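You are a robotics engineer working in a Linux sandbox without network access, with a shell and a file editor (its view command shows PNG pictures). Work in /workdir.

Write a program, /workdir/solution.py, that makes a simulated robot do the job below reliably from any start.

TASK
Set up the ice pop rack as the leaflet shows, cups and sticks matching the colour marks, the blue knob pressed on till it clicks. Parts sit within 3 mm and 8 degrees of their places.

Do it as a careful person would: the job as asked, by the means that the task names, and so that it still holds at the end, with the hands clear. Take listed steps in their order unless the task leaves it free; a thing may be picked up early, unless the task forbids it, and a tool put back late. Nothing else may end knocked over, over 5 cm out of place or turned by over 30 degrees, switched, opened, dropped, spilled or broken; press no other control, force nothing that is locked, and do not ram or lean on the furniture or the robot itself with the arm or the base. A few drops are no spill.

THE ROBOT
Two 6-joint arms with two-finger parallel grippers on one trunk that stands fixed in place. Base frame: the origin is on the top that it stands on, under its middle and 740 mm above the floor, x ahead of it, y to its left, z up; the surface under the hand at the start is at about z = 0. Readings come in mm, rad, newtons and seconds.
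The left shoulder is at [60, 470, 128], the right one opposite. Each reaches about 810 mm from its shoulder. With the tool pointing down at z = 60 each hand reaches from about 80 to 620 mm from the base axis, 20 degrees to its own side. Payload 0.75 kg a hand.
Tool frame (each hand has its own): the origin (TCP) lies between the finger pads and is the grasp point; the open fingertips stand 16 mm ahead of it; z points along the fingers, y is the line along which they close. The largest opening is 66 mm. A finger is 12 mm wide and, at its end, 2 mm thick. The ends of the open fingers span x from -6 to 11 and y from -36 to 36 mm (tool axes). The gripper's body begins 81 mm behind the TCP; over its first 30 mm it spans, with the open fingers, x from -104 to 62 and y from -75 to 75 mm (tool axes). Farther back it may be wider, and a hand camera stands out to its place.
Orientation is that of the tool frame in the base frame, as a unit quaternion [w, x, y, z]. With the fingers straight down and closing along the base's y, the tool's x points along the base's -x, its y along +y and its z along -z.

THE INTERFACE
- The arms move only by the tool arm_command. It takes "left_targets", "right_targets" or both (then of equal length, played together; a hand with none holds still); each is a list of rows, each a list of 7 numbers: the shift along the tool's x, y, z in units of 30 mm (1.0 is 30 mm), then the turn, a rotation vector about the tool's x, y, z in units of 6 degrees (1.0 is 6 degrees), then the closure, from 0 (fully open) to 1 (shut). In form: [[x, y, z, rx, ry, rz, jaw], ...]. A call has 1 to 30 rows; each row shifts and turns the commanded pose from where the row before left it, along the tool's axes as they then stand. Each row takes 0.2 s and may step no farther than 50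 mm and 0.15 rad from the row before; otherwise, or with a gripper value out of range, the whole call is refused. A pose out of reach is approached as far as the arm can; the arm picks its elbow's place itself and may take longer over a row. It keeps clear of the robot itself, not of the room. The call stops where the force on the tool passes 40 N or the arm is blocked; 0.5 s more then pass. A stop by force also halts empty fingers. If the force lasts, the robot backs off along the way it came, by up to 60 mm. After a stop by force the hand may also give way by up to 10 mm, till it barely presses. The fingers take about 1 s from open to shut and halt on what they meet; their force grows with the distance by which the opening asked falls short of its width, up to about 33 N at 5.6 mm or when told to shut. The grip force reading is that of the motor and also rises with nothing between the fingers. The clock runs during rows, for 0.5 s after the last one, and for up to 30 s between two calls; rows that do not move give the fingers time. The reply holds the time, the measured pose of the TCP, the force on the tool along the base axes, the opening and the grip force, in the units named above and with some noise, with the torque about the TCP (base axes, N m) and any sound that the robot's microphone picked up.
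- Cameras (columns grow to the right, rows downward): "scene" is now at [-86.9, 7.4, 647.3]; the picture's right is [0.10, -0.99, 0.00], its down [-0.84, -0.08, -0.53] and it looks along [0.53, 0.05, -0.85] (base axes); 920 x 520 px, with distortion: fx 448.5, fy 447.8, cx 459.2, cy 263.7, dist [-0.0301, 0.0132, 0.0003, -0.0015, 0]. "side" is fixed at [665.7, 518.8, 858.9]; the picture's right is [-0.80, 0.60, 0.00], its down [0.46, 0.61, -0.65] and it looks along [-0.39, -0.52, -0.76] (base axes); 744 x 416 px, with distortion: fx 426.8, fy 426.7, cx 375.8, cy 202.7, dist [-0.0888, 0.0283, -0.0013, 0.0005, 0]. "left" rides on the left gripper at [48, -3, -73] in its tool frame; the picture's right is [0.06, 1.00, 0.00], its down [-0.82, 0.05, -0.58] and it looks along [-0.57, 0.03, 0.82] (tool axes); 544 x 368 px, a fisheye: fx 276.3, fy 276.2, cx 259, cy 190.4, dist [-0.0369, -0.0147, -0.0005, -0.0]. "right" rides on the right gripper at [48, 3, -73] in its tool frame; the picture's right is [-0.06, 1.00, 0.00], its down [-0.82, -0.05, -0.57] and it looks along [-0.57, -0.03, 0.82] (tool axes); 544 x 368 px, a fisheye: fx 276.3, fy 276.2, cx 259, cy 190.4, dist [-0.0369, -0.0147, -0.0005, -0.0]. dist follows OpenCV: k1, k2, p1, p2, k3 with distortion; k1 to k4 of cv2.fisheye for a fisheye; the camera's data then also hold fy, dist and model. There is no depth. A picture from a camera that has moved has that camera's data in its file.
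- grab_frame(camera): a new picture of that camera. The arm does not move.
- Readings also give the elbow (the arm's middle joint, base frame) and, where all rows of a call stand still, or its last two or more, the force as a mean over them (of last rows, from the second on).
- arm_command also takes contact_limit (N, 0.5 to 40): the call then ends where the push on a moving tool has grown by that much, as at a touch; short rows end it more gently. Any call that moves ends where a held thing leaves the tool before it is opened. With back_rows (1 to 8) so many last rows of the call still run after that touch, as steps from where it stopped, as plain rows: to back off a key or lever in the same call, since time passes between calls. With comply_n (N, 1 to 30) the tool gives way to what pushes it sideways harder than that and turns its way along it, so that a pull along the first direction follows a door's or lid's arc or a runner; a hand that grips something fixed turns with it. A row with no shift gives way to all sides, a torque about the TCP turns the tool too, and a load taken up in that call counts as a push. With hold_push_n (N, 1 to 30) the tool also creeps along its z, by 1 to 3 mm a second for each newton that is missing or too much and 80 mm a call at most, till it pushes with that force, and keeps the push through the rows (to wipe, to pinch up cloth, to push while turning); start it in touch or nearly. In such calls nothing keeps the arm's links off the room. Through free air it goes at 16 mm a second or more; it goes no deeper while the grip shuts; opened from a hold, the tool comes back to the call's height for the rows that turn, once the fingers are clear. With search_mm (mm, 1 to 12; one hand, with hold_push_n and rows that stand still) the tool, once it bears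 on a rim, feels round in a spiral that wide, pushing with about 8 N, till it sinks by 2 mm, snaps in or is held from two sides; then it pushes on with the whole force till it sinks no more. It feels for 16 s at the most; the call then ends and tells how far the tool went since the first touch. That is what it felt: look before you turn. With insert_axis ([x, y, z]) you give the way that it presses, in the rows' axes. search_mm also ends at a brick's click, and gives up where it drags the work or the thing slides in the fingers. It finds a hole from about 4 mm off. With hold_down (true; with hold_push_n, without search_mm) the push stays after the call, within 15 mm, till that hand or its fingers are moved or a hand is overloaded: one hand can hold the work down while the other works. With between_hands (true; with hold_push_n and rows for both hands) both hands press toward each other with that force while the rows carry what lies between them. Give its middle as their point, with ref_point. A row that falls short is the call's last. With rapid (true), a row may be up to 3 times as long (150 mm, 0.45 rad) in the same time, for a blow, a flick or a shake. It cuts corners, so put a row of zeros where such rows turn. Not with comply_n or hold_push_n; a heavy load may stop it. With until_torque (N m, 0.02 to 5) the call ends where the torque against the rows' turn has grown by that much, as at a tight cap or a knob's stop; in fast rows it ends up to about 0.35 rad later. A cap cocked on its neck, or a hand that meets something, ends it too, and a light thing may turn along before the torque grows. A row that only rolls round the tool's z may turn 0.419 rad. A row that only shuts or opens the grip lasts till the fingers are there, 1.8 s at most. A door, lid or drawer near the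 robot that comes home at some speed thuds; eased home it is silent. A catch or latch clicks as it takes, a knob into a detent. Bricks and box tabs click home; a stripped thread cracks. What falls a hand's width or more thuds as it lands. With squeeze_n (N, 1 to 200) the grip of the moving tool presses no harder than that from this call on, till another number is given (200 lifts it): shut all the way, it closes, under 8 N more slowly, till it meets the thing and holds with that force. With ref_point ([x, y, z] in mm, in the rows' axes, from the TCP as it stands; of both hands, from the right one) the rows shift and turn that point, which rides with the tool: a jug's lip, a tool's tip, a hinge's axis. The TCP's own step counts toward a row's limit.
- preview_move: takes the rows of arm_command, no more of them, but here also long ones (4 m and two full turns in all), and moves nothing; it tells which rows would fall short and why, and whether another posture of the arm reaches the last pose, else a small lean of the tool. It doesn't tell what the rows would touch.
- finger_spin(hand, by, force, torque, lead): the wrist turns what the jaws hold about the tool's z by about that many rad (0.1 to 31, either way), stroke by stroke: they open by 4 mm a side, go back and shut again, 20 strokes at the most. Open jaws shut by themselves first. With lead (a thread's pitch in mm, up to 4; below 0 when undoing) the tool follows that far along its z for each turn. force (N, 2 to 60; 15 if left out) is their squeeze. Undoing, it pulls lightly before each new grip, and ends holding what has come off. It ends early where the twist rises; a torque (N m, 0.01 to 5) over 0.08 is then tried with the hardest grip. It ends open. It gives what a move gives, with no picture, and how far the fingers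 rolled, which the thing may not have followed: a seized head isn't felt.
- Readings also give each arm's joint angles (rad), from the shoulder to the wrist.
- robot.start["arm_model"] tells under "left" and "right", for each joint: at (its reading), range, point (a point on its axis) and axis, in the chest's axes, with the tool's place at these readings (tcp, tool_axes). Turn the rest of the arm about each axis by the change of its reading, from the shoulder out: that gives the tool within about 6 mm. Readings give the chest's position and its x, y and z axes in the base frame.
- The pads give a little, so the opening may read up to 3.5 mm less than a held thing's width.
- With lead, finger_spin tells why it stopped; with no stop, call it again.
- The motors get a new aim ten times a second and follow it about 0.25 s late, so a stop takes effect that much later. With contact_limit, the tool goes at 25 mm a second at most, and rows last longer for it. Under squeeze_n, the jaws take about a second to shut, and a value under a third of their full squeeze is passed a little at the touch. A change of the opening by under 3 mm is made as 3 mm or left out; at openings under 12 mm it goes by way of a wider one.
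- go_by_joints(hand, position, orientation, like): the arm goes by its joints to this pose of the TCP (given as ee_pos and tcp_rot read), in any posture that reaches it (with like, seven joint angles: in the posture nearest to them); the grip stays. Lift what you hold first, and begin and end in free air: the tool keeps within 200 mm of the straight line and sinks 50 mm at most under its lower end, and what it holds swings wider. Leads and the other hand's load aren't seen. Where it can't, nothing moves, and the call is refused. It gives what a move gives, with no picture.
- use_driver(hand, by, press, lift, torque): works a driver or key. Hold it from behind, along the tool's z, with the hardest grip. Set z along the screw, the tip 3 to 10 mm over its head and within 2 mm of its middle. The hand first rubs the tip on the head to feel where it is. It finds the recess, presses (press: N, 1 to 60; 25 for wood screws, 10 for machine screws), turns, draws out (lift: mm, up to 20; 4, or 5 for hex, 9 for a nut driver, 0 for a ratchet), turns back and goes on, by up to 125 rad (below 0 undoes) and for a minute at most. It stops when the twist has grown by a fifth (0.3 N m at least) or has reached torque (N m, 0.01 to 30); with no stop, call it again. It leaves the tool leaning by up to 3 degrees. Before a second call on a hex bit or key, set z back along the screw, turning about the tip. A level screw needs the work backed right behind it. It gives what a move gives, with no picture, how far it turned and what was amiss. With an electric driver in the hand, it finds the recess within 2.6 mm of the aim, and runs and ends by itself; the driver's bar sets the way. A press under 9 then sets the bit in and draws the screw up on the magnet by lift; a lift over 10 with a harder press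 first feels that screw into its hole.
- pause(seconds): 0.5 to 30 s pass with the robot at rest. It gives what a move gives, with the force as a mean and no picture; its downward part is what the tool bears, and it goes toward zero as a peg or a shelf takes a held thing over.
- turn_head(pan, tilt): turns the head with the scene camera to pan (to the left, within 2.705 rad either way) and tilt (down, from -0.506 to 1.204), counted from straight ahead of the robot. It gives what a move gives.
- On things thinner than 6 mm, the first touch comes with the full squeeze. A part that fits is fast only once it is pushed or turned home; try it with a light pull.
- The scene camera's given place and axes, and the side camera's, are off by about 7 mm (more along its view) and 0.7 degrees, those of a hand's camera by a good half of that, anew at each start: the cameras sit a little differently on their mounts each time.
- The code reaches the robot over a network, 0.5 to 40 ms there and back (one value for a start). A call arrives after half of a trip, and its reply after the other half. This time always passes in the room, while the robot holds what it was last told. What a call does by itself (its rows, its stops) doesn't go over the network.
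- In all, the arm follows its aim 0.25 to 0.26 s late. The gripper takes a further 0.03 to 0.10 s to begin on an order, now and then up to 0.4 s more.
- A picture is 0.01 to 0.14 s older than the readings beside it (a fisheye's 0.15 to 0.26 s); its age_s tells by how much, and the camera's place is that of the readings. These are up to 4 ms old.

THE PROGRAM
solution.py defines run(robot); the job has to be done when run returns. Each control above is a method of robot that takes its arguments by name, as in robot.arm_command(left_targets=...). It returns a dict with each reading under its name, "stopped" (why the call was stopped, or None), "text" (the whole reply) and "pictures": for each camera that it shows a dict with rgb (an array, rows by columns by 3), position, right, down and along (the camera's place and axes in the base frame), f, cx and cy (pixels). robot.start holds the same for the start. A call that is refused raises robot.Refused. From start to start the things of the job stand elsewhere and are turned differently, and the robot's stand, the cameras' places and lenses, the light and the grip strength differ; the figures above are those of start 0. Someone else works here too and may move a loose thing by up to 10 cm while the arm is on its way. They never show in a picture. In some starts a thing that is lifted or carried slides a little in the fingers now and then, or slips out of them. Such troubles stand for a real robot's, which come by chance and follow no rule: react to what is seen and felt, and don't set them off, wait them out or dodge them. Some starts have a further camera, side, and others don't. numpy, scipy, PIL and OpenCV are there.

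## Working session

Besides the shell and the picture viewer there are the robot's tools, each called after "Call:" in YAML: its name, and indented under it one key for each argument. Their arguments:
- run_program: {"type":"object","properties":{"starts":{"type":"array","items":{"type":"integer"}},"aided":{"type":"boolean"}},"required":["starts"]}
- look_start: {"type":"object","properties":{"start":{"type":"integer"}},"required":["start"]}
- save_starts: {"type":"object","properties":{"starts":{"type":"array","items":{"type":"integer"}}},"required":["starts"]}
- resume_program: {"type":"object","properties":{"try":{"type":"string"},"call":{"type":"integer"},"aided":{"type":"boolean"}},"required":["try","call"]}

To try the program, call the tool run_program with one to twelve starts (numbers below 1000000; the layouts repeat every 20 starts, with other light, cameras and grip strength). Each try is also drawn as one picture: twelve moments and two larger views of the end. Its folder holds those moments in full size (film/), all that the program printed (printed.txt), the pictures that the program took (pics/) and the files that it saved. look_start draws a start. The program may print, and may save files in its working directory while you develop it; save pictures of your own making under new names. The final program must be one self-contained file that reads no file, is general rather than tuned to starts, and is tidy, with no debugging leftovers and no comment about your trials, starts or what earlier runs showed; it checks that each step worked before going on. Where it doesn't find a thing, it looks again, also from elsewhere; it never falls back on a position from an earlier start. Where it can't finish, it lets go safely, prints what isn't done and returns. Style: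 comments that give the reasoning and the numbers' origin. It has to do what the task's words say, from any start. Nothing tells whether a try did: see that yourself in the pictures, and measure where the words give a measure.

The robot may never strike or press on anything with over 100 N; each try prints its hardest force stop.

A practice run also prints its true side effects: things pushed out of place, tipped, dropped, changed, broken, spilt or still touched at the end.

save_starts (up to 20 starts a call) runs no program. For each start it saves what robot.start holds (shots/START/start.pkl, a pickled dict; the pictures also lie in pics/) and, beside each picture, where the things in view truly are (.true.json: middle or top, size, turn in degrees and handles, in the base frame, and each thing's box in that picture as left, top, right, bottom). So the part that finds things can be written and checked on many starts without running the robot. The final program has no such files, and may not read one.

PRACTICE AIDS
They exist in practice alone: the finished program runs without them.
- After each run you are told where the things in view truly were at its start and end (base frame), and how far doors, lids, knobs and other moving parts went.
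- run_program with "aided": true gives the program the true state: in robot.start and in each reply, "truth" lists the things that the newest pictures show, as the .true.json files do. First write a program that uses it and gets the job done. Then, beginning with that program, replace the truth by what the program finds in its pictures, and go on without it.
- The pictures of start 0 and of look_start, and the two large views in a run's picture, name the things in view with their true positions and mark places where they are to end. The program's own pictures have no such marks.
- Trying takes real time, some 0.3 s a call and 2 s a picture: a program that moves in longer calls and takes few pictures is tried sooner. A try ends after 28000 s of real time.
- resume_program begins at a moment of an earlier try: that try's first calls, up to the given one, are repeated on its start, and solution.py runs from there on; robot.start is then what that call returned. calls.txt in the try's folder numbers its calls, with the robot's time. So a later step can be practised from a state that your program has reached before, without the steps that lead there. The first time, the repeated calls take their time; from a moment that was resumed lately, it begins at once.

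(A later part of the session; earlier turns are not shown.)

Call:
run_program:
  starts: [120,123,124,125,126,129,131,132,133,134,136,138]

```text
start 120: the program ran to its end; ended at 729 s after 499 calls; force stops 0; side effects: none; picture: runs/028_start120/film.png
truly, at the start (base frame, mm): red ice pop cup middle [451.0, 313.0, 37.0], turned -137.0 degrees; red ice pop stick middle [272.0, -384.0, 48.0], turned -85.0 degrees; yellow ice pop cup middle [302.0, 429.0, 37.0], turned -114.0 degrees; yellow ice pop stick middle [386.0, -274.0, 48.0], turned -74.0 degrees; green ice pop cup middle [188.0, 78.0, 37.0], turned -176.0 degrees; green ice pop stick middle [264.0, -280.0, 48.0], turned -85.0 degrees; yellow ice pop cup middle [441.0, 155.0, 37.0], turned -13.0 degrees; yellow ice pop stick middle [268.0, -332.0, 48.0], turned -85.0 degrees; green ice pop cup middle [75.0, 130.0, 37.0], turned 174.0 degrees; green ice pop stick middle [415.0, -374.0, 48.0], turned -74.0 degrees; red ice pop cup middle [426.0, -13.0, 37.0], turned 140.0 degrees; red ice pop stick middle [401.0, -324.0, 48.0], turned -74.0 degrees; stick guide middle [174.0, -119.0, 18.0], turned -91.0 degrees; lock knob middle [406.0, -128.0, 13.0], turned -142.0 degrees; stick rest middle [268.0, -332.0, 31.0], turned -85.0 degrees; stick rest middle [401.0, -324.0, 31.0], turned -74.0 degrees
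truly, at the end (base frame, mm): red ice pop cup middle [329.0, 58.0, 49.0], turned 90.0 degrees; red ice pop stick middle [330.0, -158.0, 80.0], turned -90.0 degrees; yellow ice pop cup middle [330.0, 20.0, 49.0], turned 90.0 degrees; yellow ice pop stick middle [331.0, 21.0, 80.0], turned -90.0 degrees; green ice pop cup middle [329.0, -121.0, 49.0], turned -90.0 degrees; green ice pop stick middle [330.0, -17.0, 80.0], turned -90.0 degrees; yellow ice pop cup middle [329.0, -81.0, 49.0], turned -90.0 degrees; yellow ice pop stick middle [330.0, -82.0, 80.0], turned -90.0 degrees; green ice pop cup middle [330.0, -18.0, 49.0], turned 90.0 degrees; green ice pop stick middle [331.0, -120.0, 80.0], turned -90.0 degrees; red ice pop cup middle [331.0, -159.0, 49.0], turned 90.0 degrees; red ice pop stick middle [330.0, 59.0, 80.0], turned -90.0 degrees; stick guide middle [330.0, -50.0, 90.0], turned -90.0 degrees; lock knob middle [330.0, -50.0, 108.0], turned -119.0 degrees; stick rest middle [268.0, -332.0, 31.0], turned -85.0 degrees; stick rest middle [401.0, -324.0, 31.0], turned -74.0 degrees
The rack is set up.

start 123: the program ran to its end; ended at 851 s after 597 calls; force stops 1, the hardest at 40 N; side effects: none; picture: runs/028_start123/film.png
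truly, at the start (base frame, mm): red ice pop cup middle [195.0, 329.0, 37.0], turned 173.0 degrees; red ice pop stick middle [253.0, -317.0, 48.0], turned -111.0 degrees; yellow ice pop cup middle [153.0, 166.0, 37.0], turned -55.0 degrees; yellow ice pop stick middle [548.0, -204.0, 48.0], turned -105.0 degrees; green ice pop cup middle [485.0, 44.0, 37.0], turned -133.0 degrees; green ice pop stick middle [290.0, -220.0, 48.0], turned -111.0 degrees; yellow ice pop cup middle [454.0, 241.0, 13.0], turned 36.0 degrees; yellow ice pop stick middle [272.0, -269.0, 48.0], turned -111.0 degrees; green ice pop cup middle [475.0, 361.0, 37.0], turned 72.0 degrees; green ice pop stick middle [521.0, -304.0, 48.0], turned -105.0 degrees; red ice pop cup middle [52.0, 151.0, 37.0], turned -28.0 degrees; red ice pop stick middle [534.0, -254.0, 48.0], turned -105.0 degrees; stick guide middle [274.0, 15.0, 18.0], turned -89.0 degrees; lock knob middle [417.0, -162.0, 13.0], turned -159.0 degrees; stick rest middle [272.0, -269.0, 31.0], turned -111.0 degrees; wooden rest middle [274.0, 15.0, 7.0], turned -89.0 degrees
truly, at the end (base frame, mm): red ice pop cup middle [380.0, 158.0, 49.0], turned 90.0 degrees; red ice pop stick middle [379.0, -60.0, 80.0], turned -90.0 degrees; yellow ice pop cup middle [380.0, 18.0, 49.0], turned -90.0 degrees; yellow ice pop stick middle [380.0, 119.0, 80.0], turned -93.0 degrees; green ice pop cup middle [380.0, -21.0, 49.0], turned -91.0 degrees; green ice pop stick middle [379.0, 80.0, 80.0], turned -90.0 degrees; yellow ice pop cup middle [381.0, 119.0, 49.0], turned 91.0 degrees; yellow ice pop stick middle [380.0, 17.0, 80.0], turned -90.0 degrees; green ice pop cup middle [381.0, 82.0, 49.0], turned -90.0 degrees; green ice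 pop stick middle [379.0, -21.0, 80.0], turned -90.0 degrees; red ice pop cup middle [379.0, -57.0, 49.0], turned 90.0 degrees; red ice pop stick middle [379.0, 157.0, 80.0], turned -86.0 degrees; stick guide middle [379.0, 49.0, 90.0], turned -90.0 degrees; lock knob middle [380.0, 50.0, 108.0], turned -136.0 degrees; cup rest middle [270.0, 355.0, 33.0], turned -90.0 degrees; cup rest middle [385.0, 355.0, 33.0], turned -90.0 degrees
The rack is set up.

start 124: the program ran to its end; ended at 674 s after 481 calls; force stops 0; side effects: none; picture: runs/028_start124/film.png
truly, at the start (base frame, mm): red ice pop cup middle [438.0, 83.0, 37.0], turned -40.0 degrees; red ice pop stick middle [209.0, -369.0, 48.0], turned -76.0 degrees; yellow ice pop cup middle [225.0, 492.0, 37.0], turned -168.0 degrees; yellow ice pop stick middle [323.0, -219.0, 48.0], turned -91.0 degrees; green ice pop cup middle [101.0, 53.0, 37.0], turned -172.0 degrees; green ice pop stick middle [184.0, -268.0, 48.0], turned -76.0 degrees; yellow ice pop cup middle [410.0, 169.0, 37.0], turned -166.0 degrees; yellow ice pop stick middle [197.0, -319.0, 48.0], turned -76.0 degrees; green ice pop cup middle [59.0, 176.0, 37.0], turned 38.0 degrees; green ice pop stick middle [322.0, -323.0, 48.0], turned -91.0 degrees; red ice pop cup middle [264.0, 177.0, 37.0], turned -54.0 degrees; red ice pop stick middle [322.0, -271.0, 48.0], turned -91.0 degrees; stick guide middle [191.0, -13.0, 18.0], turned -90.0 degrees; lock knob middle [415.0, -46.0, 13.0], turned -124.0 degrees; stick rest middle [322.0, -271.0, 31.0], turned -91.0 degrees; stick rest middle [197.0, -319.0, 31.0], turned -76.0 degrees
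truly, at the end (base frame, mm): red ice pop cup middle [330.0, -107.0, 49.0], turned -90.0 degrees; red ice pop stick middle [330.0, -109.0, 80.0], turned -89.0 degrees; yellow ice pop cup middle [330.0, 70.0, 49.0], turned 90.0 degrees; yellow ice pop stick middle [330.0, 70.0, 80.0], turned -89.0 degrees; green ice pop cup middle [329.0, -71.0, 49.0], turned -90.0 degrees; green ice pop stick middle [330.0, 31.0, 80.0], turned -89.0 degrees; yellow ice pop cup middle [330.0, -32.0, 49.0], turned 90.0 degrees; yellow ice pop stick middle [331.0, -33.0, 80.0], turned -90.0 degrees; green ice pop cup middle [331.0, 32.0, 49.0], turned 90.0 degrees; green ice pop stick middle [330.0, -70.0, 80.0], turned -90.0 degrees; red ice pop cup middle [330.0, 109.0, 49.0], turned -90.0 degrees; red ice pop stick middle [329.0, 107.0, 80.0], turned -90.0 degrees; stick guide middle [330.0, -1.0, 90.0], turned -90.0 degrees; lock knob middle [330.0, 0.0, 108.0], turned 168.0 degrees; stick rest middle [199.0, -318.0, 31.0], turned -75.0 degrees; cup rest middle [220.0, 305.0, 33.0], turned -90.0 degrees
The rack is set up.

start 125: the program ran to its end; ended at 756 s after 519 calls; force stops 0; side effects: none; picture: runs/028_start125/film.png
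truly, at the start (base frame, mm): red ice pop cup middle [128.0, 89.0, 37.0], turned 120.0 degrees; red ice pop stick middle [289.0, -338.0, 48.0], turned -79.0 degrees; yellow ice pop cup middle [486.0, 125.0, 37.0], turned 2.0 degrees; yellow ice pop stick middle [416.0, -301.0, 48.0], turned -78.0 degrees; green ice pop cup middle [311.0, 434.0, 37.0], turned -157.0 degrees; green ice pop stick middle [269.0, -236.0, 48.0], turned -79.0 degrees; yellow ice pop cup middle [586.0, 212.0, 37.0], turned -157.0 degrees; yellow ice pop stick middle [279.0, -287.0, 48.0], turned -79.0 degrees; green ice pop cup middle [184.0, 251.0, 41.0], turned -107.0 degrees; green ice pop stick middle [438.0, -403.0, 48.0], turned -78.0 degrees; red ice pop cup middle [157.0, -101.0, 37.0], turned -166.0 degrees; red ice pop stick middle [427.0, -352.0, 48.0], turned -78.0 degrees; stick guide middle [242.0, -28.0, 18.0], turned -83.0 degrees; lock knob middle [465.0, -139.0, 13.0], turned 104.0 degrees; stick rest middle [279.0, -287.0, 31.0], turned -79.0 degrees; stick rest middle [427.0, -352.0, 31.0], turned -78.0 degrees
truly, at the end (base frame, mm): red ice pop cup middle [380.0, 57.0, 49.0], turned 90.0 degrees; red ice pop stick middle [378.0, 60.0, 80.0], turned -90.0 degrees; yellow ice pop cup middle [380.0, -82.0, 49.0], turned -90.0 degrees; yellow ice pop stick middle [380.0, -82.0, 80.0], turned -90.0 degrees; green ice pop cup middle [380.0, -18.0, 49.0], turned 90.0 degrees; green ice pop stick middle [380.0, -17.0, 80.0], turned -89.0 degrees; yellow ice pop cup middle [380.0, 20.0, 49.0], turned 88.0 degrees; yellow ice pop stick middle [380.0, 21.0, 80.0], turned -92.0 degrees; green ice pop cup middle [380.0, -121.0, 49.0], turned -90.0 degrees; green ice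 pop stick middle [379.0, -120.0, 80.0], turned 90.0 degrees; red ice pop cup middle [379.0, -159.0, 49.0], turned -90.0 degrees; red ice pop stick middle [381.0, -157.0, 80.0], turned -90.0 degrees; stick guide middle [380.0, -49.0, 90.0], turned -90.0 degrees; lock knob middle [380.0, -50.0, 108.0], turned 11.0 degrees; stick rest middle [278.0, -288.0, 31.0], turned -79.0 degrees; stick rest middle [428.0, -352.0, 31.0], turned -78.0 degrees
The rack is set up.

start 126: the program ran to its end; ended at 677 s after 465 calls; force stops 0; side effects: none; picture: runs/028_start126/film.png
truly, at the start (base frame, mm): red ice pop cup middle [526.0, 404.0, 37.0], turned 178.0 degrees; red ice pop stick middle [232.0, -337.0, 48.0], turned -114.0 degrees; yellow ice pop cup middle [145.0, 314.0, 37.0], turned -122.0 degrees; yellow ice pop stick middle [465.0, -266.0, 48.0], turned -107.0 degrees; green ice pop cup middle [463.0, -133.0, 37.0], turned 7.0 degrees; green ice pop stick middle [275.0, -243.0, 48.0], turned -114.0 degrees; yellow ice pop cup middle [72.0, 136.0, 37.0], turned -35.0 degrees; yellow ice pop stick middle [253.0, -290.0, 48.0], turned -114.0 degrees; green ice pop cup middle [464.0, 3.0, 37.0], turned 144.0 degrees; green ice pop stick middle [434.0, -366.0, 48.0], turned -107.0 degrees; red ice pop cup middle [204.0, 394.0, 37.0], turned -113.0 degrees; red ice pop stick middle [449.0, -316.0, 48.0], turned -107.0 degrees; stick guide middle [243.0, -5.0, 18.0], turned -81.0 degrees; lock knob middle [565.0, -378.0, 13.0], turned 30.0 degrees; cup rest middle [270.0, 255.0, 33.0], turned -90.0 degrees; cup rest middle [385.0, 255.0, 33.0], turned -90.0 degrees
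truly, at the end (base frame, mm): red ice pop cup middle [380.0, 58.0, 49.0], turned 90.0 degrees; red ice pop stick middle [381.0, -159.0, 80.0], turned -90.0 degrees; yellow ice pop cup middle [381.0, 20.0, 49.0], turned -90.0 degrees; yellow ice pop stick middle [380.0, 19.0, 80.0], turned -89.0 degrees; green ice pop cup middle [380.0, -121.0, 49.0], turned 90.0 degrees; green ice pop stick middle [380.0, -20.0, 80.0], turned -90.0 degrees; yellow ice pop cup middle [381.0, -82.0, 49.0], turned -91.0 degrees; yellow ice pop stick middle [380.0, -83.0, 80.0], turned -89.0 degrees; green ice pop cup middle [380.0, -19.0, 49.0], turned 90.0 degrees; green ice pop stick middle [381.0, -121.0, 80.0], turned -90.0 degrees; red ice pop cup middle [381.0, -159.0, 49.0], turned -90.0 degrees; red ice pop stick middle [379.0, 56.0, 80.0], turned -89.0 degrees; stick guide middle [380.0, -51.0, 90.0], turned -90.0 degrees; lock knob middle [380.0, -50.0, 108.0], turned 75.0 degrees; stick rest middle [253.0, -290.0, 31.0], turned -114.0 degrees; cup rest middle [270.0, 255.0, 33.0], turned -90.0 degrees
The rack is set up.

start 129: the program ran to its end; ended at 707 s after 493 calls; force stops 0; side effects: none; picture: runs/028_start129/film.png
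truly, at the start (base frame, mm): red ice pop cup middle [83.0, 85.0, 37.0], turned 33.0 degrees; red ice pop stick middle [239.0, -385.0, 48.0], turned -89.0 degrees; yellow ice pop cup middle [155.0, 364.0, 37.0], turned 123.0 degrees; yellow ice pop stick middle [433.0, -296.0, 48.0], turned -91.0 degrees; green ice pop cup middle [152.0, -94.0, 37.0], turned 174.0 degrees; green ice pop stick middle [237.0, -281.0, 48.0], turned -89.0 degrees; yellow ice pop cup middle [478.0, 397.0, 37.0], turned 152.0 degrees; yellow ice pop stick middle [238.0, -333.0, 48.0], turned -89.0 degrees; green ice pop cup middle [190.0, 204.0, 37.0], turned -1.0 degrees; green ice pop stick middle [431.0, -400.0, 48.0], turned -91.0 degrees; red ice pop cup middle [458.0, -62.0, 37.0], turned 109.0 degrees; red ice pop stick middle [432.0, -348.0, 48.0], turned -91.0 degrees; stick guide middle [267.0, -6.0, 18.0], turned -90.0 degrees; lock knob middle [494.0, -465.0, 13.0], turned 60.0 degrees; stick rest middle [432.0, -348.0, 31.0], turned -91.0 degrees; stick rest middle [238.0, -333.0, 31.0], turned -89.0 degrees
truly, at the end (base frame, mm): red ice pop cup middle [381.0, 58.0, 49.0], turned -90.0 degrees; red ice pop stick middle [380.0, -158.0, 80.0], turned -90.0 degrees; yellow ice pop cup middle [379.0, -82.0, 49.0], turned 90.0 degrees; yellow ice pop stick middle [379.0, 21.0, 80.0], turned -89.0 degrees; green ice pop cup middle [379.0, -120.0, 49.0], turned -90.0 degrees; green ice pop stick middle [379.0, -17.0, 80.0], turned -89.0 degrees; yellow ice pop cup middle [380.0, 20.0, 49.0], turned 89.0 degrees; yellow ice pop stick middle [380.0, -82.0, 80.0], turned -90.0 degrees; green ice pop cup middle [381.0, -18.0, 49.0], turned -90.0 degrees; green ice pop stick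 middle [379.0, -120.0, 80.0], turned -90.0 degrees; red ice pop cup middle [380.0, -158.0, 49.0], turned 90.0 degrees; red ice pop stick middle [380.0, 58.0, 80.0], turned -91.0 degrees; stick guide middle [380.0, -50.0, 90.0], turned -90.0 degrees; lock knob middle [380.0, -50.0, 108.0], turned 107.0 degrees; stick rest middle [238.0, -333.0, 31.0], turned -88.0 degrees; stick rest middle [432.0, -348.0, 31.0], turned -91.0 degrees
The rack is set up.

start 131: the program ran to its end; ended at 781 s after 546 calls; force stops 0; side effects: none; picture: runs/028_start131/film.png
truly, at the start (base frame, mm): red ice pop cup middle [361.0, 136.0, 38.0], turned -92.0 degrees; red ice pop stick middle [277.0, -380.0, 48.0], turned -103.0 degrees; yellow ice pop cup middle [346.0, 454.0, 37.0], turned -71.0 degrees; yellow ice pop stick middle [413.0, -334.0, 48.0], turned -75.0 degrees; green ice pop cup middle [485.0, -15.0, 37.0], turned -123.0 degrees; green ice pop stick middle [301.0, -279.0, 48.0], turned -103.0 degrees; yellow ice pop cup middle [160.0, 338.0, 37.0], turned -178.0 degrees; yellow ice pop stick middle [289.0, -330.0, 48.0], turned -103.0 degrees; green ice pop cup middle [121.0, 116.0, 37.0], turned 56.0 degrees; green ice pop stick middle [440.0, -435.0, 48.0], turned -75.0 degrees; red ice pop cup middle [471.0, 139.0, 37.0], turned 165.0 degrees; red ice pop stick middle [426.0, -385.0, 48.0], turned -75.0 degrees; stick guide middle [263.0, -65.0, 18.0], turned -95.0 degrees; lock knob middle [488.0, -110.0, 13.0], turned -147.0 degrees; wooden rest middle [263.0, -65.0, 7.0], turned -95.0 degrees; stick rest middle [289.0, -330.0, 31.0], turned -103.0 degrees
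truly, at the end (base frame, mm): red ice pop cup middle [380.0, 59.0, 49.0], turned -90.0 degrees; red ice pop stick middle [381.0, 58.0, 80.0], turned -90.0 degrees; yellow ice pop cup middle [381.0, 20.0, 49.0], turned -90.0 degrees; yellow ice pop stick middle [381.0, -82.0, 80.0], turned -91.0 degrees; green ice pop cup middle [380.0, -121.0, 49.0], turned -91.0 degrees; green ice pop stick middle [381.0, -17.0, 80.0], turned -90.0 degrees; yellow ice pop cup middle [379.0, -82.0, 49.0], turned -90.0 degrees; yellow ice pop stick middle [380.0, 20.0, 80.0], turned -90.0 degrees; green ice pop cup middle [381.0, -18.0, 49.0], turned 90.0 degrees; green ice pop stick middle [381.0, -120.0, 80.0], turned 90.0 degrees; red ice pop cup middle [380.0, -159.0, 49.0], turned 90.0 degrees; red ice pop stick middle [381.0, -158.0, 80.0], turned 90.0 degrees; stick guide middle [381.0, -50.0, 90.0], turned -90.0 degrees; lock knob middle [380.0, -50.0, 108.0], turned 144.0 degrees; stick rest middle [286.0, -330.0, 31.0], turned -103.0 degrees; stick rest middle [426.0, -385.0, 31.0], turned -75.0 degrees
The rack is set up.

start 132: the program ran to its end; ended at 659 s after 479 calls; force stops 0; side effects: none; picture: runs/028_start132/film.png
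truly, at the start (base frame, mm): red ice pop cup middle [370.0, 289.0, 41.0], turned -90.0 degrees; red ice pop stick middle [273.0, -406.0, 48.0], turned -96.0 degrees; yellow ice pop cup middle [65.0, 259.0, 37.0], turned 11.0 degrees; yellow ice pop stick middle [530.0, -284.0, 48.0], turned -118.0 degrees; green ice pop cup middle [479.0, 245.0, 37.0], turned -22.0 degrees; green ice pop stick middle [285.0, -303.0, 48.0], turned -96.0 degrees; yellow ice pop cup middle [480.0, 60.0, 37.0], turned 140.0 degrees; yellow ice pop stick middle [279.0, -354.0, 48.0], turned -96.0 degrees; green ice pop cup middle [251.0, 114.0, 37.0], turned -168.0 degrees; green ice pop stick middle [481.0, -376.0, 48.0], turned -118.0 degrees; red ice pop cup middle [181.0, 144.0, 37.0], turned 126.0 degrees; red ice pop stick middle [505.0, -330.0, 48.0], turned -118.0 degrees; stick guide middle [275.0, -94.0, 18.0], turned -93.0 degrees; lock knob middle [103.0, -193.0, 13.0], turned 73.0 degrees; wooden rest middle [275.0, -94.0, 7.0], turned -93.0 degrees; stick rest middle [279.0, -354.0, 31.0], turned -96.0 degrees
truly, at the end (base frame, mm): red ice pop cup middle [380.0, 58.0, 49.0], turned -91.0 degrees; red ice pop stick middle [380.0, -158.0, 80.0], turned -89.0 degrees; yellow ice pop cup middle [381.0, 19.0, 49.0], turned 90.0 degrees; yellow ice pop stick middle [380.0, 21.0, 80.0], turned -88.0 degrees; green ice pop cup middle [380.0, -17.0, 49.0], turned -90.0 degrees; green ice pop stick middle [380.0, -17.0, 80.0], turned -89.0 degrees; yellow ice pop cup middle [379.0, -81.0, 49.0], turned 90.0 degrees; yellow ice pop stick middle [380.0, -82.0, 80.0], turned -90.0 degrees; green ice pop cup middle [380.0, -120.0, 49.0], turned -90.0 degrees; green ice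 pop stick middle [380.0, -119.0, 80.0], turned -89.0 degrees; red ice pop cup middle [379.0, -158.0, 49.0], turned 90.0 degrees; red ice pop stick middle [380.0, 58.0, 80.0], turned -89.0 degrees; stick guide middle [381.0, -49.0, 90.0], turned -90.0 degrees; lock knob middle [380.0, -50.0, 108.0], turned 28.0 degrees; stick rest middle [279.0, -354.0, 31.0], turned -96.0 degrees; cup rest middle [270.0, 255.0, 33.0], turned -90.0 degrees
The rack is set up.

start 133: the program ran to its end; ended at 695 s after 496 calls; force stops 0; side effects: none; picture: runs/028_start133/film.png
truly, at the start (base frame, mm): red ice pop cup middle [460.0, -166.0, 37.0], turned 76.0 degrees; red ice pop stick middle [246.0, -496.0, 48.0], turned -113.0 degrees; yellow ice pop cup middle [287.0, 185.0, 41.0], turned -95.0 degrees; yellow ice pop stick middle [468.0, -432.0, 48.0], turned -94.0 degrees; green ice pop cup middle [132.0, 87.0, 37.0], turned -82.0 degrees; green ice pop stick middle [287.0, -401.0, 48.0], turned -113.0 degrees; yellow ice pop cup middle [137.0, 250.0, 37.0], turned 120.0 degrees; yellow ice pop stick middle [266.0, -448.0, 48.0], turned -113.0 degrees; green ice pop cup middle [81.0, -69.0, 37.0], turned 99.0 degrees; green ice pop stick middle [460.0, -536.0, 48.0], turned -94.0 degrees; red ice pop cup middle [482.0, 27.0, 37.0], turned -142.0 degrees; red ice pop stick middle [464.0, -484.0, 48.0], turned -94.0 degrees; stick guide middle [278.0, -169.0, 18.0], turned -93.0 degrees; lock knob middle [196.0, -227.0, 13.0], turned -176.0 degrees; stick rest middle [266.0, -448.0, 31.0], turned -113.0 degrees; wooden rest middle [278.0, -169.0, 7.0], turned -93.0 degrees
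truly, at the end (base frame, mm): red ice pop cup middle [381.0, -258.0, 49.0], turned 90.0 degrees; red ice pop stick middle [378.0, -258.0, 80.0], turned -89.0 degrees; yellow ice pop cup middle [380.0, -182.0, 49.0], turned -90.0 degrees; yellow ice pop stick middle [379.0, -81.0, 80.0], turned -90.0 degrees; green ice pop cup middle [379.0, -119.0, 49.0], turned -90.0 degrees; green ice pop stick middle [379.0, -119.0, 80.0], turned -90.0 degrees; yellow ice pop cup middle [380.0, -80.0, 49.0], turned 91.0 degrees; yellow ice pop stick middle [380.0, -183.0, 80.0], turned -90.0 degrees; green ice pop cup middle [380.0, -221.0, 49.0], turned 90.0 degrees; green ice pop stick middle [379.0, -221.0, 80.0], turned 90.0 degrees; red ice pop cup middle [380.0, -43.0, 49.0], turned -91.0 degrees; red ice pop stick middle [380.0, -41.0, 80.0], turned -90.0 degrees; stick guide middle [379.0, -150.0, 90.0], turned -90.0 degrees; lock knob middle [380.0, -150.0, 108.0], turned 162.0 degrees; stick rest middle [266.0, -448.0, 31.0], turned -113.0 degrees; stick rest middle [463.0, -484.0, 31.0], turned -94.0 degrees
The rack is set up.

start 134: the program ran to its end; ended at 858 s after 618 calls; force stops 0; side effects: none; picture: runs/028_start134/film.png
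truly, at the start (base frame, mm): red ice pop cup middle [446.0, 42.0, 37.0], turned -46.0 degrees; red ice pop stick middle [277.0, -347.0, 48.0], turned -90.0 degrees; yellow ice pop cup middle [485.0, 421.0, 37.0], turned 11.0 degrees; yellow ice pop stick middle [410.0, -211.0, 48.0], turned -80.0 degrees; green ice pop cup middle [421.0, 247.0, 37.0], turned -13.0 degrees; green ice pop stick middle [277.0, -243.0, 48.0], turned -90.0 degrees; yellow ice pop cup middle [408.0, 544.0, 37.0], turned 175.0 degrees; yellow ice pop stick middle [277.0, -295.0, 48.0], turned -90.0 degrees; green ice pop cup middle [91.0, 83.0, 37.0], turned -2.0 degrees; green ice pop stick middle [428.0, -314.0, 48.0], turned -80.0 degrees; red ice pop cup middle [8.0, 277.0, 37.0], turned -49.0 degrees; red ice pop stick middle [419.0, -263.0, 48.0], turned -80.0 degrees; stick guide middle [214.0, 15.0, 18.0], turned -87.0 degrees; lock knob middle [110.0, -60.0, 13.0], turned 59.0 degrees; wooden rest middle [214.0, 15.0, 7.0], turned -87.0 degrees; stick rest middle [277.0, -295.0, 31.0], turned -90.0 degrees
truly, at the end (base frame, mm): red ice pop cup middle [331.0, -59.0, 49.0], turned -91.0 degrees; red ice pop stick middle [329.0, -59.0, 80.0], turned -90.0 degrees; yellow ice pop cup middle [330.0, 18.0, 49.0], turned -90.0 degrees; yellow ice pop stick middle [331.0, 119.0, 80.0], turned -88.0 degrees; green ice pop cup middle [330.0, 82.0, 49.0], turned -92.0 degrees; green ice pop stick middle [329.0, 81.0, 80.0], turned -91.0 degrees; yellow ice pop cup middle [329.0, 121.0, 49.0], turned 90.0 degrees; yellow ice pop stick middle [331.0, 18.0, 80.0], turned -90.0 degrees; green ice pop cup middle [331.0, -21.0, 49.0], turned -90.0 degrees; green ice pop stick middle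 [330.0, -20.0, 80.0], turned -90.0 degrees; red ice pop cup middle [329.0, 158.0, 49.0], turned -90.0 degrees; red ice pop stick middle [331.0, 157.0, 80.0], turned -90.0 degrees; stick guide middle [330.0, 49.0, 90.0], turned -90.0 degrees; lock knob middle [330.0, 50.0, 108.0], turned 82.0 degrees; cup rest middle [220.0, 355.0, 33.0], turned -90.0 degrees; cup rest middle [335.0, 355.0, 33.0], turned -90.0 degrees
The rack is set up.

start 136: the program ran to its end; ended at 1028 s after 800 calls; force stops 0; side effects: none; picture: runs/028_start136/film.png
truly, at the start (base frame, mm): red ice pop cup middle [483.0, 229.0, 37.0], turned -80.0 degrees; red ice pop stick middle [227.0, -319.0, 48.0], turned -91.0 degrees; yellow ice pop cup middle [165.0, 257.0, 37.0], turned 28.0 degrees; yellow ice pop stick middle [540.0, -176.0, 48.0], turned -87.0 degrees; green ice pop cup middle [465.0, -77.0, 37.0], turned -169.0 degrees; green ice pop stick middle [229.0, -215.0, 48.0], turned -91.0 degrees; yellow ice pop cup middle [489.0, 330.0, 37.0], turned -2.0 degrees; yellow ice pop stick middle [228.0, -267.0, 48.0], turned -91.0 degrees; green ice pop cup middle [469.0, 481.0, 37.0], turned 113.0 degrees; green ice pop stick middle [546.0, -280.0, 48.0], turned -87.0 degrees; red ice pop cup middle [154.0, 161.0, 37.0], turned -116.0 degrees; red ice pop stick middle [543.0, -228.0, 48.0], turned -87.0 degrees; stick guide middle [255.0, 50.0, 18.0], turned -90.0 degrees; lock knob middle [320.0, -32.0, 13.0], turned 8.0 degrees; wooden rest middle [255.0, 50.0, 7.0], turned -90.0 degrees; stick rest middle [228.0, -267.0, 31.0], turned -91.0 degrees
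truly, at the end (base frame, mm): red ice pop cup middle [380.0, 158.0, 49.0], turned -90.0 degrees; red ice pop stick middle [378.0, -59.0, 80.0], turned -89.0 degrees; yellow ice pop cup middle [379.0, 19.0, 49.0], turned 90.0 degrees; yellow ice pop stick middle [379.0, 120.0, 80.0], turned -89.0 degrees; green ice pop cup middle [380.0, -20.0, 49.0], turned -90.0 degrees; green ice pop stick middle [379.0, 81.0, 80.0], turned -89.0 degrees; yellow ice pop cup middle [380.0, 120.0, 49.0], turned -91.0 degrees; yellow ice pop stick middle [379.0, 17.0, 80.0], turned -89.0 degrees; green ice pop cup middle [380.0, 82.0, 49.0], turned 90.0 degrees; green ice pop stick middle [378.0, -21.0, 80.0], turned -90.0 degrees; red ice pop cup middle [380.0, -58.0, 49.0], turned -89.0 degrees; red ice pop stick middle [379.0, 158.0, 80.0], turned -90.0 degrees; stick guide middle [379.0, 49.0, 90.0], turned -90.0 degrees; lock knob middle [380.0, 50.0, 108.0], turned -37.0 degrees; cup rest middle [270.0, 355.0, 33.0], turned -90.0 degrees; cup rest middle [385.0, 355.0, 33.0], turned -90.0 degrees
The rack is set up.

start 138: the program ran to its end; ended at 816 s after 570 calls; force stops 1, the hardest at 40 N; side effects: none; picture: runs/028_start138/film.png
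truly, at the start (base frame, mm): red ice pop cup middle [479.0, 366.0, 37.0], turned -19.0 degrees; red ice pop stick middle [326.0, -325.0, 48.0], turned -78.0 degrees; yellow ice pop cup middle [127.0, 155.0, 37.0], turned -27.0 degrees; yellow ice pop stick middle [429.0, -213.0, 48.0], turned -89.0 degrees; green ice pop cup middle [261.0, 510.0, 37.0], turned 83.0 degrees; green ice pop stick middle [305.0, -223.0, 48.0], turned -78.0 degrees; yellow ice pop cup middle [506.0, 138.0, 37.0], turned 108.0 degrees; yellow ice pop stick middle [315.0, -274.0, 48.0], turned -78.0 degrees; green ice pop cup middle [149.0, 281.0, 37.0], turned 172.0 degrees; green ice pop stick middle [430.0, -317.0, 48.0], turned -89.0 degrees; red ice pop cup middle [413.0, 234.0, 38.0], turned 96.0 degrees; red ice pop stick middle [429.0, -265.0, 48.0], turned -89.0 degrees; stick guide middle [251.0, 67.0, 18.0], turned -91.0 degrees; lock knob middle [165.0, -213.0, 13.0], turned -177.0 degrees; stick rest middle [315.0, -274.0, 31.0], turned -78.0 degrees; stick rest middle [429.0, -265.0, 31.0], turned -89.0 degrees
truly, at the end (base frame, mm): red ice pop cup middle [380.0, 158.0, 49.0], turned -89.0 degrees; red ice pop stick middle [380.0, -59.0, 80.0], turned -89.0 degrees; yellow ice pop cup middle [380.0, 120.0, 49.0], turned -90.0 degrees; yellow ice pop stick middle [379.0, 119.0, 80.0], turned -90.0 degrees; green ice pop cup middle [380.0, 83.0, 49.0], turned -91.0 degrees; green ice pop stick middle [379.0, 81.0, 80.0], turned -90.0 degrees; yellow ice pop cup middle [381.0, 19.0, 49.0], turned 90.0 degrees; yellow ice pop stick middle [379.0, 17.0, 80.0], turned -89.0 degrees; green ice pop cup middle [381.0, -20.0, 49.0], turned 89.0 degrees; green ice pop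 stick middle [379.0, -20.0, 80.0], turned -90.0 degrees; red ice pop cup middle [380.0, -57.0, 49.0], turned -90.0 degrees; red ice pop stick middle [379.0, 158.0, 80.0], turned -90.0 degrees; stick guide middle [380.0, 49.0, 90.0], turned -90.0 degrees; lock knob middle [380.0, 50.0, 108.0], turned -132.0 degrees; cup rest middle [270.0, 355.0, 33.0], turned -90.0 degrees; cup rest middle [385.0, 355.0, 33.0], turned -90.0 degrees
The rack is set up.
```

```bash
cd /workdir; python dev/t_trouble.py 28; ls runs/028_start125 | grep -v '^v0' ; cat runs/028_start125/printed.txt | tail -3; grep -h turned runs/028_*/notes.txt | awk '{print}' | sed 's/.*turned//' | head -80
```

```text
# 028_start120 16 stages 1 held back [499 729s]
   [238 390s] the knob [ 399.4 -129.18 14.23] 0 [('right', 26, 0, 0.3)]
        [243 401s] near lost ['the knob']
          NOT TAKEN: seen off by [-0.39 2.58 2.18 0.01 -0.03 -0. ]
# 028_start123 17 stages 4 held back [597 851s]
   [262 420s] the knob [ 415.71 -160.5 13. ] 0 [('right', 26, 20, 0.5)]
        [298 461s] stop stopped in row 1 (right hand): the force on the tool passed its limit at 40 N (the readings are from after the stop); the commanded pose is now the measured one
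# 028_start124 14 stages 2 held back [481 674s]
# 028_start125 16 stages 1 held back [519 756s]
   [238 372s] the knob [ 467.15 -141.46 12.01] 0 [('right', 26, 80, 0.3), ('right', 26, 30, 4.8)]
          NOT TAKEN: seen off by [ -0.7 14.09 -0.61 -71.91 0.01 -0.01]
   [491 712s] review the red stick 108 left 24 10 0.20
        [500 722s] SQUARED 22.80 [ 0.03 -1.47 0.02 0.18 -0.02 0.13]
# 028_start126 15 stages 1 held back [465 677s]
# 028_start129 16 stages 1 held back [493 707s]
   [243 381s] the knob [ 491.89 -468.56 12.01] 0 [('right', 26, -40, 1.8), ('right', 26, 10, 0.1)]
          NOT TAKEN: seen off by [ 0.97 -12.92 -9.91 71. -0.08 -0.06]
# 028_start131 15 stages 2 held back [546 781s]
# 028_start132 14 stages 1 held back [479 659s]
# 028_start133 15 stages 1 held back [496 695s]
# 028_start134 16 stages 5 held back [618 858s]
   [574 789s] review the yellow stick -32 left 24 10 0.20
        [584 806s] SQUARED 22.80 [ 0.4 -1.1 0.12 -0.1 -0.23 -0.07]
   [586 809s] review the green stick 32 left 24 10 0.20
        [595 820s] SQUARED 22.80 [-0.4 1.19 0.21 0.05 0.15 0.14]
# 028_start136 16 stages 19 held back [800 1028s]
   [257 391s] the red stick [ 546.82 -226.66 47.99] 108 [('right', 24, 20, 1.0), ('left', 24, 20, 0.6)]
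          held back 8 times
   [497 674s] the green stick [ 235.11 -215.75 47.95] 32 [('right', 24, 30, 4.1)]
          held back 3 times
   [585 775s] the yellow stick [ 234.16 -266.96 47.99] -32 [('right', 24, 20, 0.9)]
          held back 4 times
   [669 867s] the green stick [ 549.54 -278.28 47.99] -70 [('right', 24, 20, 0.7)]
          held back 3 times
# 028_start138 16 stages 3 held back [570 816s]
   [227 359s] the knob [ 168.14 -213.18 13. ] 0 [('right', 26, 20, 0.8)]
        [255 394s] stop stopped in row 1 (right hand): the force on the tool passed its limit at 40 N (the readings are from after the stop); the commanded pose is now the measured one
calls.txt
film
film.png
log.pkl
notes.txt
pics
printed.txt
solution.py
states.pkl
The rack is set up.
 [-0.35 -0.85  1.6   0.18 -0.06 -0.45] 0.92
 [-1.02  0.43  2.16  0.13  0.02  0.92] 0.79
 [-0.33  0.1   1.76  0.16 -0.05 -0.57] 0.63
 [ 0.81 -0.86  1.31  0.13 -0.04 -0.  ] 0.86
 [ 0.14  1.48  0.97  0.13 -0.11  0.11] 0.66
 [-0.22  1.23  1.46  0.21 -0.04  0.54] 0.92
 [1.32 1.28 0.67 0.12 0.04 0.18] 0.86
 [ 1.03  1.2   0.99  0.19 -0.01 -0.3 ] 0.87
 [ 0.15 -1.22 -0.39  0.01 -0.01  0.31] 0.77
 [-1.67 -1.19  0.91  0.32 -0.15 -1.14] 0.82
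 [-0.12 -0.84  0.58  0.13 -0.14 -2.89] 0.63
 [-0.28 -0.28  0.44  0.25 -0.01  3.92] 0.86
 [-0.75  0.26 -0.2   0.24  0.06  0.94] 0.88
 [-0.03 -0.24  0.08  0.25  0.03  1.  ] 0.83
 [-0.69  0.05  0.62  0.15  0.04  0.36] 0.65
 [ 0.25 -1.18  0.43  0.18  0.01  1.19] 0.89
 [-0.2  -0.21  0.5   0.17 -0.15  1.14] 0.69
 [-0.99 -0.83 -0.17  0.15 -0.04 -0.24] 0.91
 [-1.04 -1.26  1.39  0.17  0.06 -0.34] 0.92
 [ 0.65 -0.47  1.14  0.17  0.05  0.52] 0.81
 [-0.02 -0.3   2.12  0.12 -0.07  0.03] 0.64
 [-0.16 -0.84  0.63 -0.02  0.02  0.7 ] 0.86
 [ 0.63  1.02  0.8   0.1  -0.15 -1.31] 0.64
 [-0.93  0.12  0.86  0.26 -0.1  -4.95] 0.90
 [-0.63 -1.36  1.53  0.17  0.05  0.18] 0.90
 [ 0.81 -0.47  1.51  0.17  0.08 -0.18] 0.78
 [-0.66 -0.21  1.58  0.17  0.08  0.45] 0.63
 [-0.58 -2.26  0.74 -0.13 -0.16  1.08] 0.85
 [ 0.54  1.04  0.76  0.16 -0.11 -1.48] 0.62
 [-1.36  1.4   0.71  0.31 -0.07 -0.35] 0.88
 [-1.24  1.53  1.71  0.25  0.12  0.76] 0.89
 [-0.93  1.71  1.53  0.26  0.02  0.13] 0.88
 [-0.13  0.51  1.24  0.09  0.02  1.46] 0.68
 [-0.42  0.76  0.83 -0.02 -0.02  0.56] 0.85
 [ 0.51 -2.33 -0.99  0.26 -0.07  0.09] 0.74
 [-0.73 -3.39 -2.45 -0.05  0.24  0.36] 0.80
 [-0.28 -0.08 -0.31  0.26  0.05  0.02] 0.86
 [-0.25 -0.26  0.23  0.13  0.01 -0.13] 0.89
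 [-1.65 -0.63  0.55  0.25  0.04  1.2 ] 0.70
 [-0.7  -1.82  1.18  0.08 -0.04  1.12] 0.85
 [-1.02  0.2   0.06  0.25 -0.06  1.13] 0.85
 [-0.22 -0.08  0.21  0.21  0.04 -0.23] 0.92
 [-1.64 -0.93  1.32  0.19  0.14 -0.29] 0.85
 [-1.25 -0.3   0.91  0.12  0.01  0.65] 0.86
 [-1.34 -0.36  1.19  0.05  0.15 -0.35] 0.58
 [-1.27 -2.39  0.86  0.06 -0.07 -0.99] 0.84
 [-0.22 -0.94 -1.22  0.19  0.04 -0.69] 0.69
 [ 1.54 -0.87 -1.13  0.16 -0.08  0.53] 0.90
 [-0.52 -0.87  1.41  0.07  0.04  1.  ] 0.90
 [-0.12 -0.73  1.46  0.13 -0.03  0.15] 0.88
 [-0.56  0.37  1.7   0.07 -0.03  0.59] 0.62
 [-0.42 -0.77  1.19  0.   -0.07  0.83] 0.87
 [-0.08  0.47  1.15  0.09  0.06  1.71] 0.78
 [-0.27  0.31  1.05  0.19 -0.05  1.18] 0.88
 [ 1.52 -0.18  1.82  0.16 -0.02  0.79] 0.89
 [ 0.27  0.89  1.7   0.16 -0.14  0.16] 0.82
 [-0.65  0.73  2.12  0.12 -0.02  0.33] 0.58
 [ 0.14  0.92  1.58  0.06 -0.03  1.28] 0.83
 [-0.03  1.05  1.69  0.12 -0.03 -0.24] 0.63
 [-1.74  0.11  1.99  0.2   0.14 -0.43] 0.90
 [-1.    0.99 -0.54  0.19  0.06  0.07] 0.79
 [-0.51  1.26 -0.47  0.15 -0.03  0.21] 0.82
 [-0.87 -1.49  0.    0.12 -0.16 -6.77] 0.79
 [-0.16 -0.99 -0.08  0.28  0.07  4.22] 0.86
 [ 1.32 -0.8  -0.13  0.31  0.1   1.94] 0.77
 [ 1.71 -1.37 -0.35  0.21  0.12  0.22] 0.92
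 [-0.09 -0.12 -0.34  0.18  0.06  0.11] 0.82
 [-0.5   0.15 -0.23  0.21  0.   -0.09] 0.81
 [ 0.44 -0.67  0.    0.15 -0.02 -0.12] 0.72
 [-0.66 -1.59 -0.18  0.21  0.2  -0.89] 0.86
 [ 1.2  -0.62  0.2   0.11  0.03  1.86] 0.78
 [ 1.62 -1.11 -0.08  0.15  0.03  0.08] 0.92
 [1.19 1.06 0.29 0.26 0.06 0.25] 0.84
 [ 1.29  0.64  0.15  0.21 -0.04  0.77] 0.79
 [-0.81 -1.09  0.27  0.09 -0.11  0.24] 0.74
 [-0.23 -1.28 -0.06  0.18 -0.01  0.07] 0.81
 [-0.46 -0.43  0.12  0.11 -0.11  1.66] 0.65
 [-0.24 -0.8  -0.64  0.2   0.04  0.42] 0.89
 [-1.08  0.67  1.58  0.15 -0.    0.76] 0.90
 [ 0.96  0.81  1.66  0.23 -0.17  0.32] 0.89
```

```bash
cd /workdir; awk '/\[262 420s\]/,/\[31[0-9] /' runs/028_start123/notes.txt | cut -c1-200 | head -70; echo; awk '/\[227 359s\]/,/\[27[0-9] /' runs/028_start138/notes.txt | cut -c1-200 | grep -E "press|stop|SOUND|check|down|dipped"
```

```text
[262 420s] survey lost []
[262 420s] ===== the knob [ 415.71 -160.5    13.  ] 0 [('right', 26, 20, 0.5)]
[264 426s] hover [ 416.54 -162.04   14.97] tilt 1
[264 426s] seen off by [-1.66  0.61  1.97 -0.53  0.11 -0.  ]
[266 428s] near [ 416.93 -161.29   14.05] tilt 0
[266 428s] seen off by [ 0.27 -0.84 -0.93  0.2  -0.01 -0.  ]
[268 430s] feel 7.00 7.33 19.49 [ 3.55  1.19 -6.5 ] [-9.1, -6.3, 2.5]
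[269 431s] feel 14.00 13.56 19.49 [  5.2    2.27 -12.42] [-7.8, -7.3, 2.9]
[270 432s] feel 19.93 19.97 19.49 [  6.45   3.36 -18.64] [-9.5, -6.2, 2.9]
[270 432s] at grasp [-1.2   0.32  0.24 -0.01  0.15 -0.22]
[271 433s] width 24.30 [-2.18 -0.46 -0.27 -0.39  0.34  0.13]
[274 439s] grip [ 0.11 -0.1  -1.5  -0.1  -3.83  0.05] 0.54 0.70
[274 439s] holder [-0.54  0.29  0.76  0.09  0.02  0.08] 0.92 [0.36 0.19 0.66]
[274 439s] aside [0. 0.]
[282 447s] grip [ 0.07  0.01 -0.1  -0.08 -0.02  0.12] 0.69 0.71
[282 447s] holder [-0.48  0.23  0.78 -0.13 -0.04  0.11] 0.90 [0.36 0.25 0.66]
[282 447s] error [ 0.25 -1.31 -1.2  -0.28 -0.2   0.05]
[284 448s] grip [-0.01  0.    0.02  0.01 -0.02 -0.01] 0.71 0.72
[284 448s] holder [-0.48  0.24  0.84  0.01 -0.09  0.04] 0.88 [0.36 0.18 0.68]
[284 448s] error [ 0.   -0.56 -0.72  0.22  0.82 -3.5 ]
[285 450s] feel 9.00 7.28 14.65 [-0.38  0.13 -7.28] [-3.0, -3.6, 1.9]
[286 451s] feel 13.00 12.98 14.65 [  0.23   0.53 -12.98] [-9.4, -14.4, -2.3]
[287 452s] feel 14.66 14.38 14.65 [  0.62   0.23 -14.38] [-15.4, -25.0, -5.0]
[287 452s] dipped [-0.27 -0.55  8.35] [-15.4, -25.0, -5.0]
[287 452s] down [-0.27 -0.55  8.35] [-15.4, -25.0, -5.0]
[288 453s] feel 2.45 -0.55 2.45 [ 1.22 -0.39  0.78] [5.6, 7.9, -0.5]
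[289 454s] feel 5.45 -0.31 2.45 [ 1.14 -0.58  0.58] [15.2, 25.3, 6.8]
[290 455s] feel 8.21 2.89 2.45 [ 1.05 -1.15 -2.61] [8.5, 16.1, 1.3]
[290 455s] down [-1.05 -0.2   5.68] [8.5, 16.1, 1.3]
[291 456s] press 8 [380.74  53.88 127.3 ] [5.5, 11.1, 5.0] [-0.01, -0.06, -0.01] [ -3.41 -22.32   0.14   1.35  -0.86  -3.12]
[292 457s] press 12 [380.74  53.89 126.91] [12.0, 18.8, 13.3] [-0.34, 0.27, 0.01] [-2.76 -8.72 -0.93 -1.58  4.15 -2.22]
[293 457s] press 16 [380.66  53.8  126.8 ] [9.8, 18.1, 17.8] [-0.25, 0.3, -0.01] [ -2.76  10.37 -11.88  -2.68  17.16  -1.9 ]
[294 458s] press 20 [380.65  53.7  126.81] [-9.5, -14.4, 6.7] [0.4, -0.3, -0.03] [-2.37 20.9  -5.37 -4.48 15.05 -1.51]
[295 459s] press 24 [380.65  53.69 126.7 ] [-8.6, -14.6, 10.3] [0.51, -0.08, 0.0] [-3.02 32.19 -0.77 -3.29 15.1  -2.34]
[296 460s] press 28 [380.65  53.69 126.5 ] [-8.6, -12.1, 16.9] [0.21, 0.05, -0.01] [-2.94 44.34  1.75 -4.42 16.98 -0.53]
[297 460s] press 32 [380.65  53.59 126.3 ] [0.4, 1.0, 24.2] [0.1, 0.08, 0.03] [-3.49 56.25  4.88 -3.26 17.89 -1.24]
[298 461s] SOUND ['heard: snap']
[298 461s] stop stopped in row 1 (right hand): the force on the tool passed its limit at 40 N (the readings are from after the stop); the commanded pose is now the measured one
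[302 466s] holder [-0.5   0.13  1.27  0.02  0.02 -0.18] 0.93 [0.39 0.21 0.68]
[302 466s] share 0.69
[302 466s] check the knob [ 0.22 -0.56  0.83] 0.46 -0.92 0.28
[304 470s] survey lost []
[304 470s] ===== the red stick [ 531.49 -251.61   47.99] 108 [('right', 24, 10, 0.5), ('left', 24, 20, 0.8)]
[306 476s] hover [ 535.51 -252.75   48.74] tilt 0
[306 476s] seen off by [-4.49  0.28  0.77  0.11  0.09  0.2 ]
[308 478s] near [ 534.32 -252.89   49.31] tilt 0
[308 478s] seen off by [ 1.03  0.38  0.58  0.08 -0.12 -0.24]
[310 480s] feel 7.00 5.38 18.50 [ 1.63  1.39 -5.11] [1.8, 1.1, 6.1]

[245 385s] dipped [ 0.17 -0.29  8.35] [0.2, 1.3, 4.2]
[245 385s] down [ 0.17 -0.29  8.35] [0.2, 1.3, 4.2]
[248 389s] down [ 0.34 -0.44  5.08] [18.2, 28.8, 5.5]
[249 390s] press 8 [382.8   50.23 126.72] [15.6, 26.6, 11.5] [-0.25, 0.04, -0.01] [ -2.81 -20.25  -3.51  -1.94   9.71  -0.44]
[250 390s] press 12 [382.61  50.03 127.02] [-2.8, -0.2, 3.4] [0.08, -0.18, -0.06] [-2.78 -6.26 -2.91 -3.03 11.66  2.47]
[251 391s] press 16 [382.61  50.02 126.82] [-11.9, -17.1, -0.7] [0.61, -0.29, -0.01] [-2.64  3.62  3.98 -4.11  9.61 -0.31]
[252 392s] press 20 [382.71  49.82 126.21] [11.3, 17.4, 19.5] [-0.2, 0.07, -0.01] [-2.02 14.49  7.68 -5.72  9.71  0.35]
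[253 392s] press 24 [382.81  49.72 126.1 ] [6.1, 12.0, 20.2] [-0.23, 0.06, -0.01] [-1.57 26.72 10.25 -7.1  11.22  5.33]
[254 393s] press 28 [382.81  49.73 126.02] [0.4, 1.2, 20.0] [0.03, 0.05, 0.06] [-2.05 41.84  7.11 -6.37 17.87  0.58]
[255 394s] SOUND ['heard: snap']
[255 394s] stop stopped in row 1 (right hand): the force on the tool passed its limit at 40 N (the readings are from after the stop); the commanded pose is now the measured one
[259 399s] check the knob [-1.04  0.09  1.71] 1.20 -1.60 0.43
```

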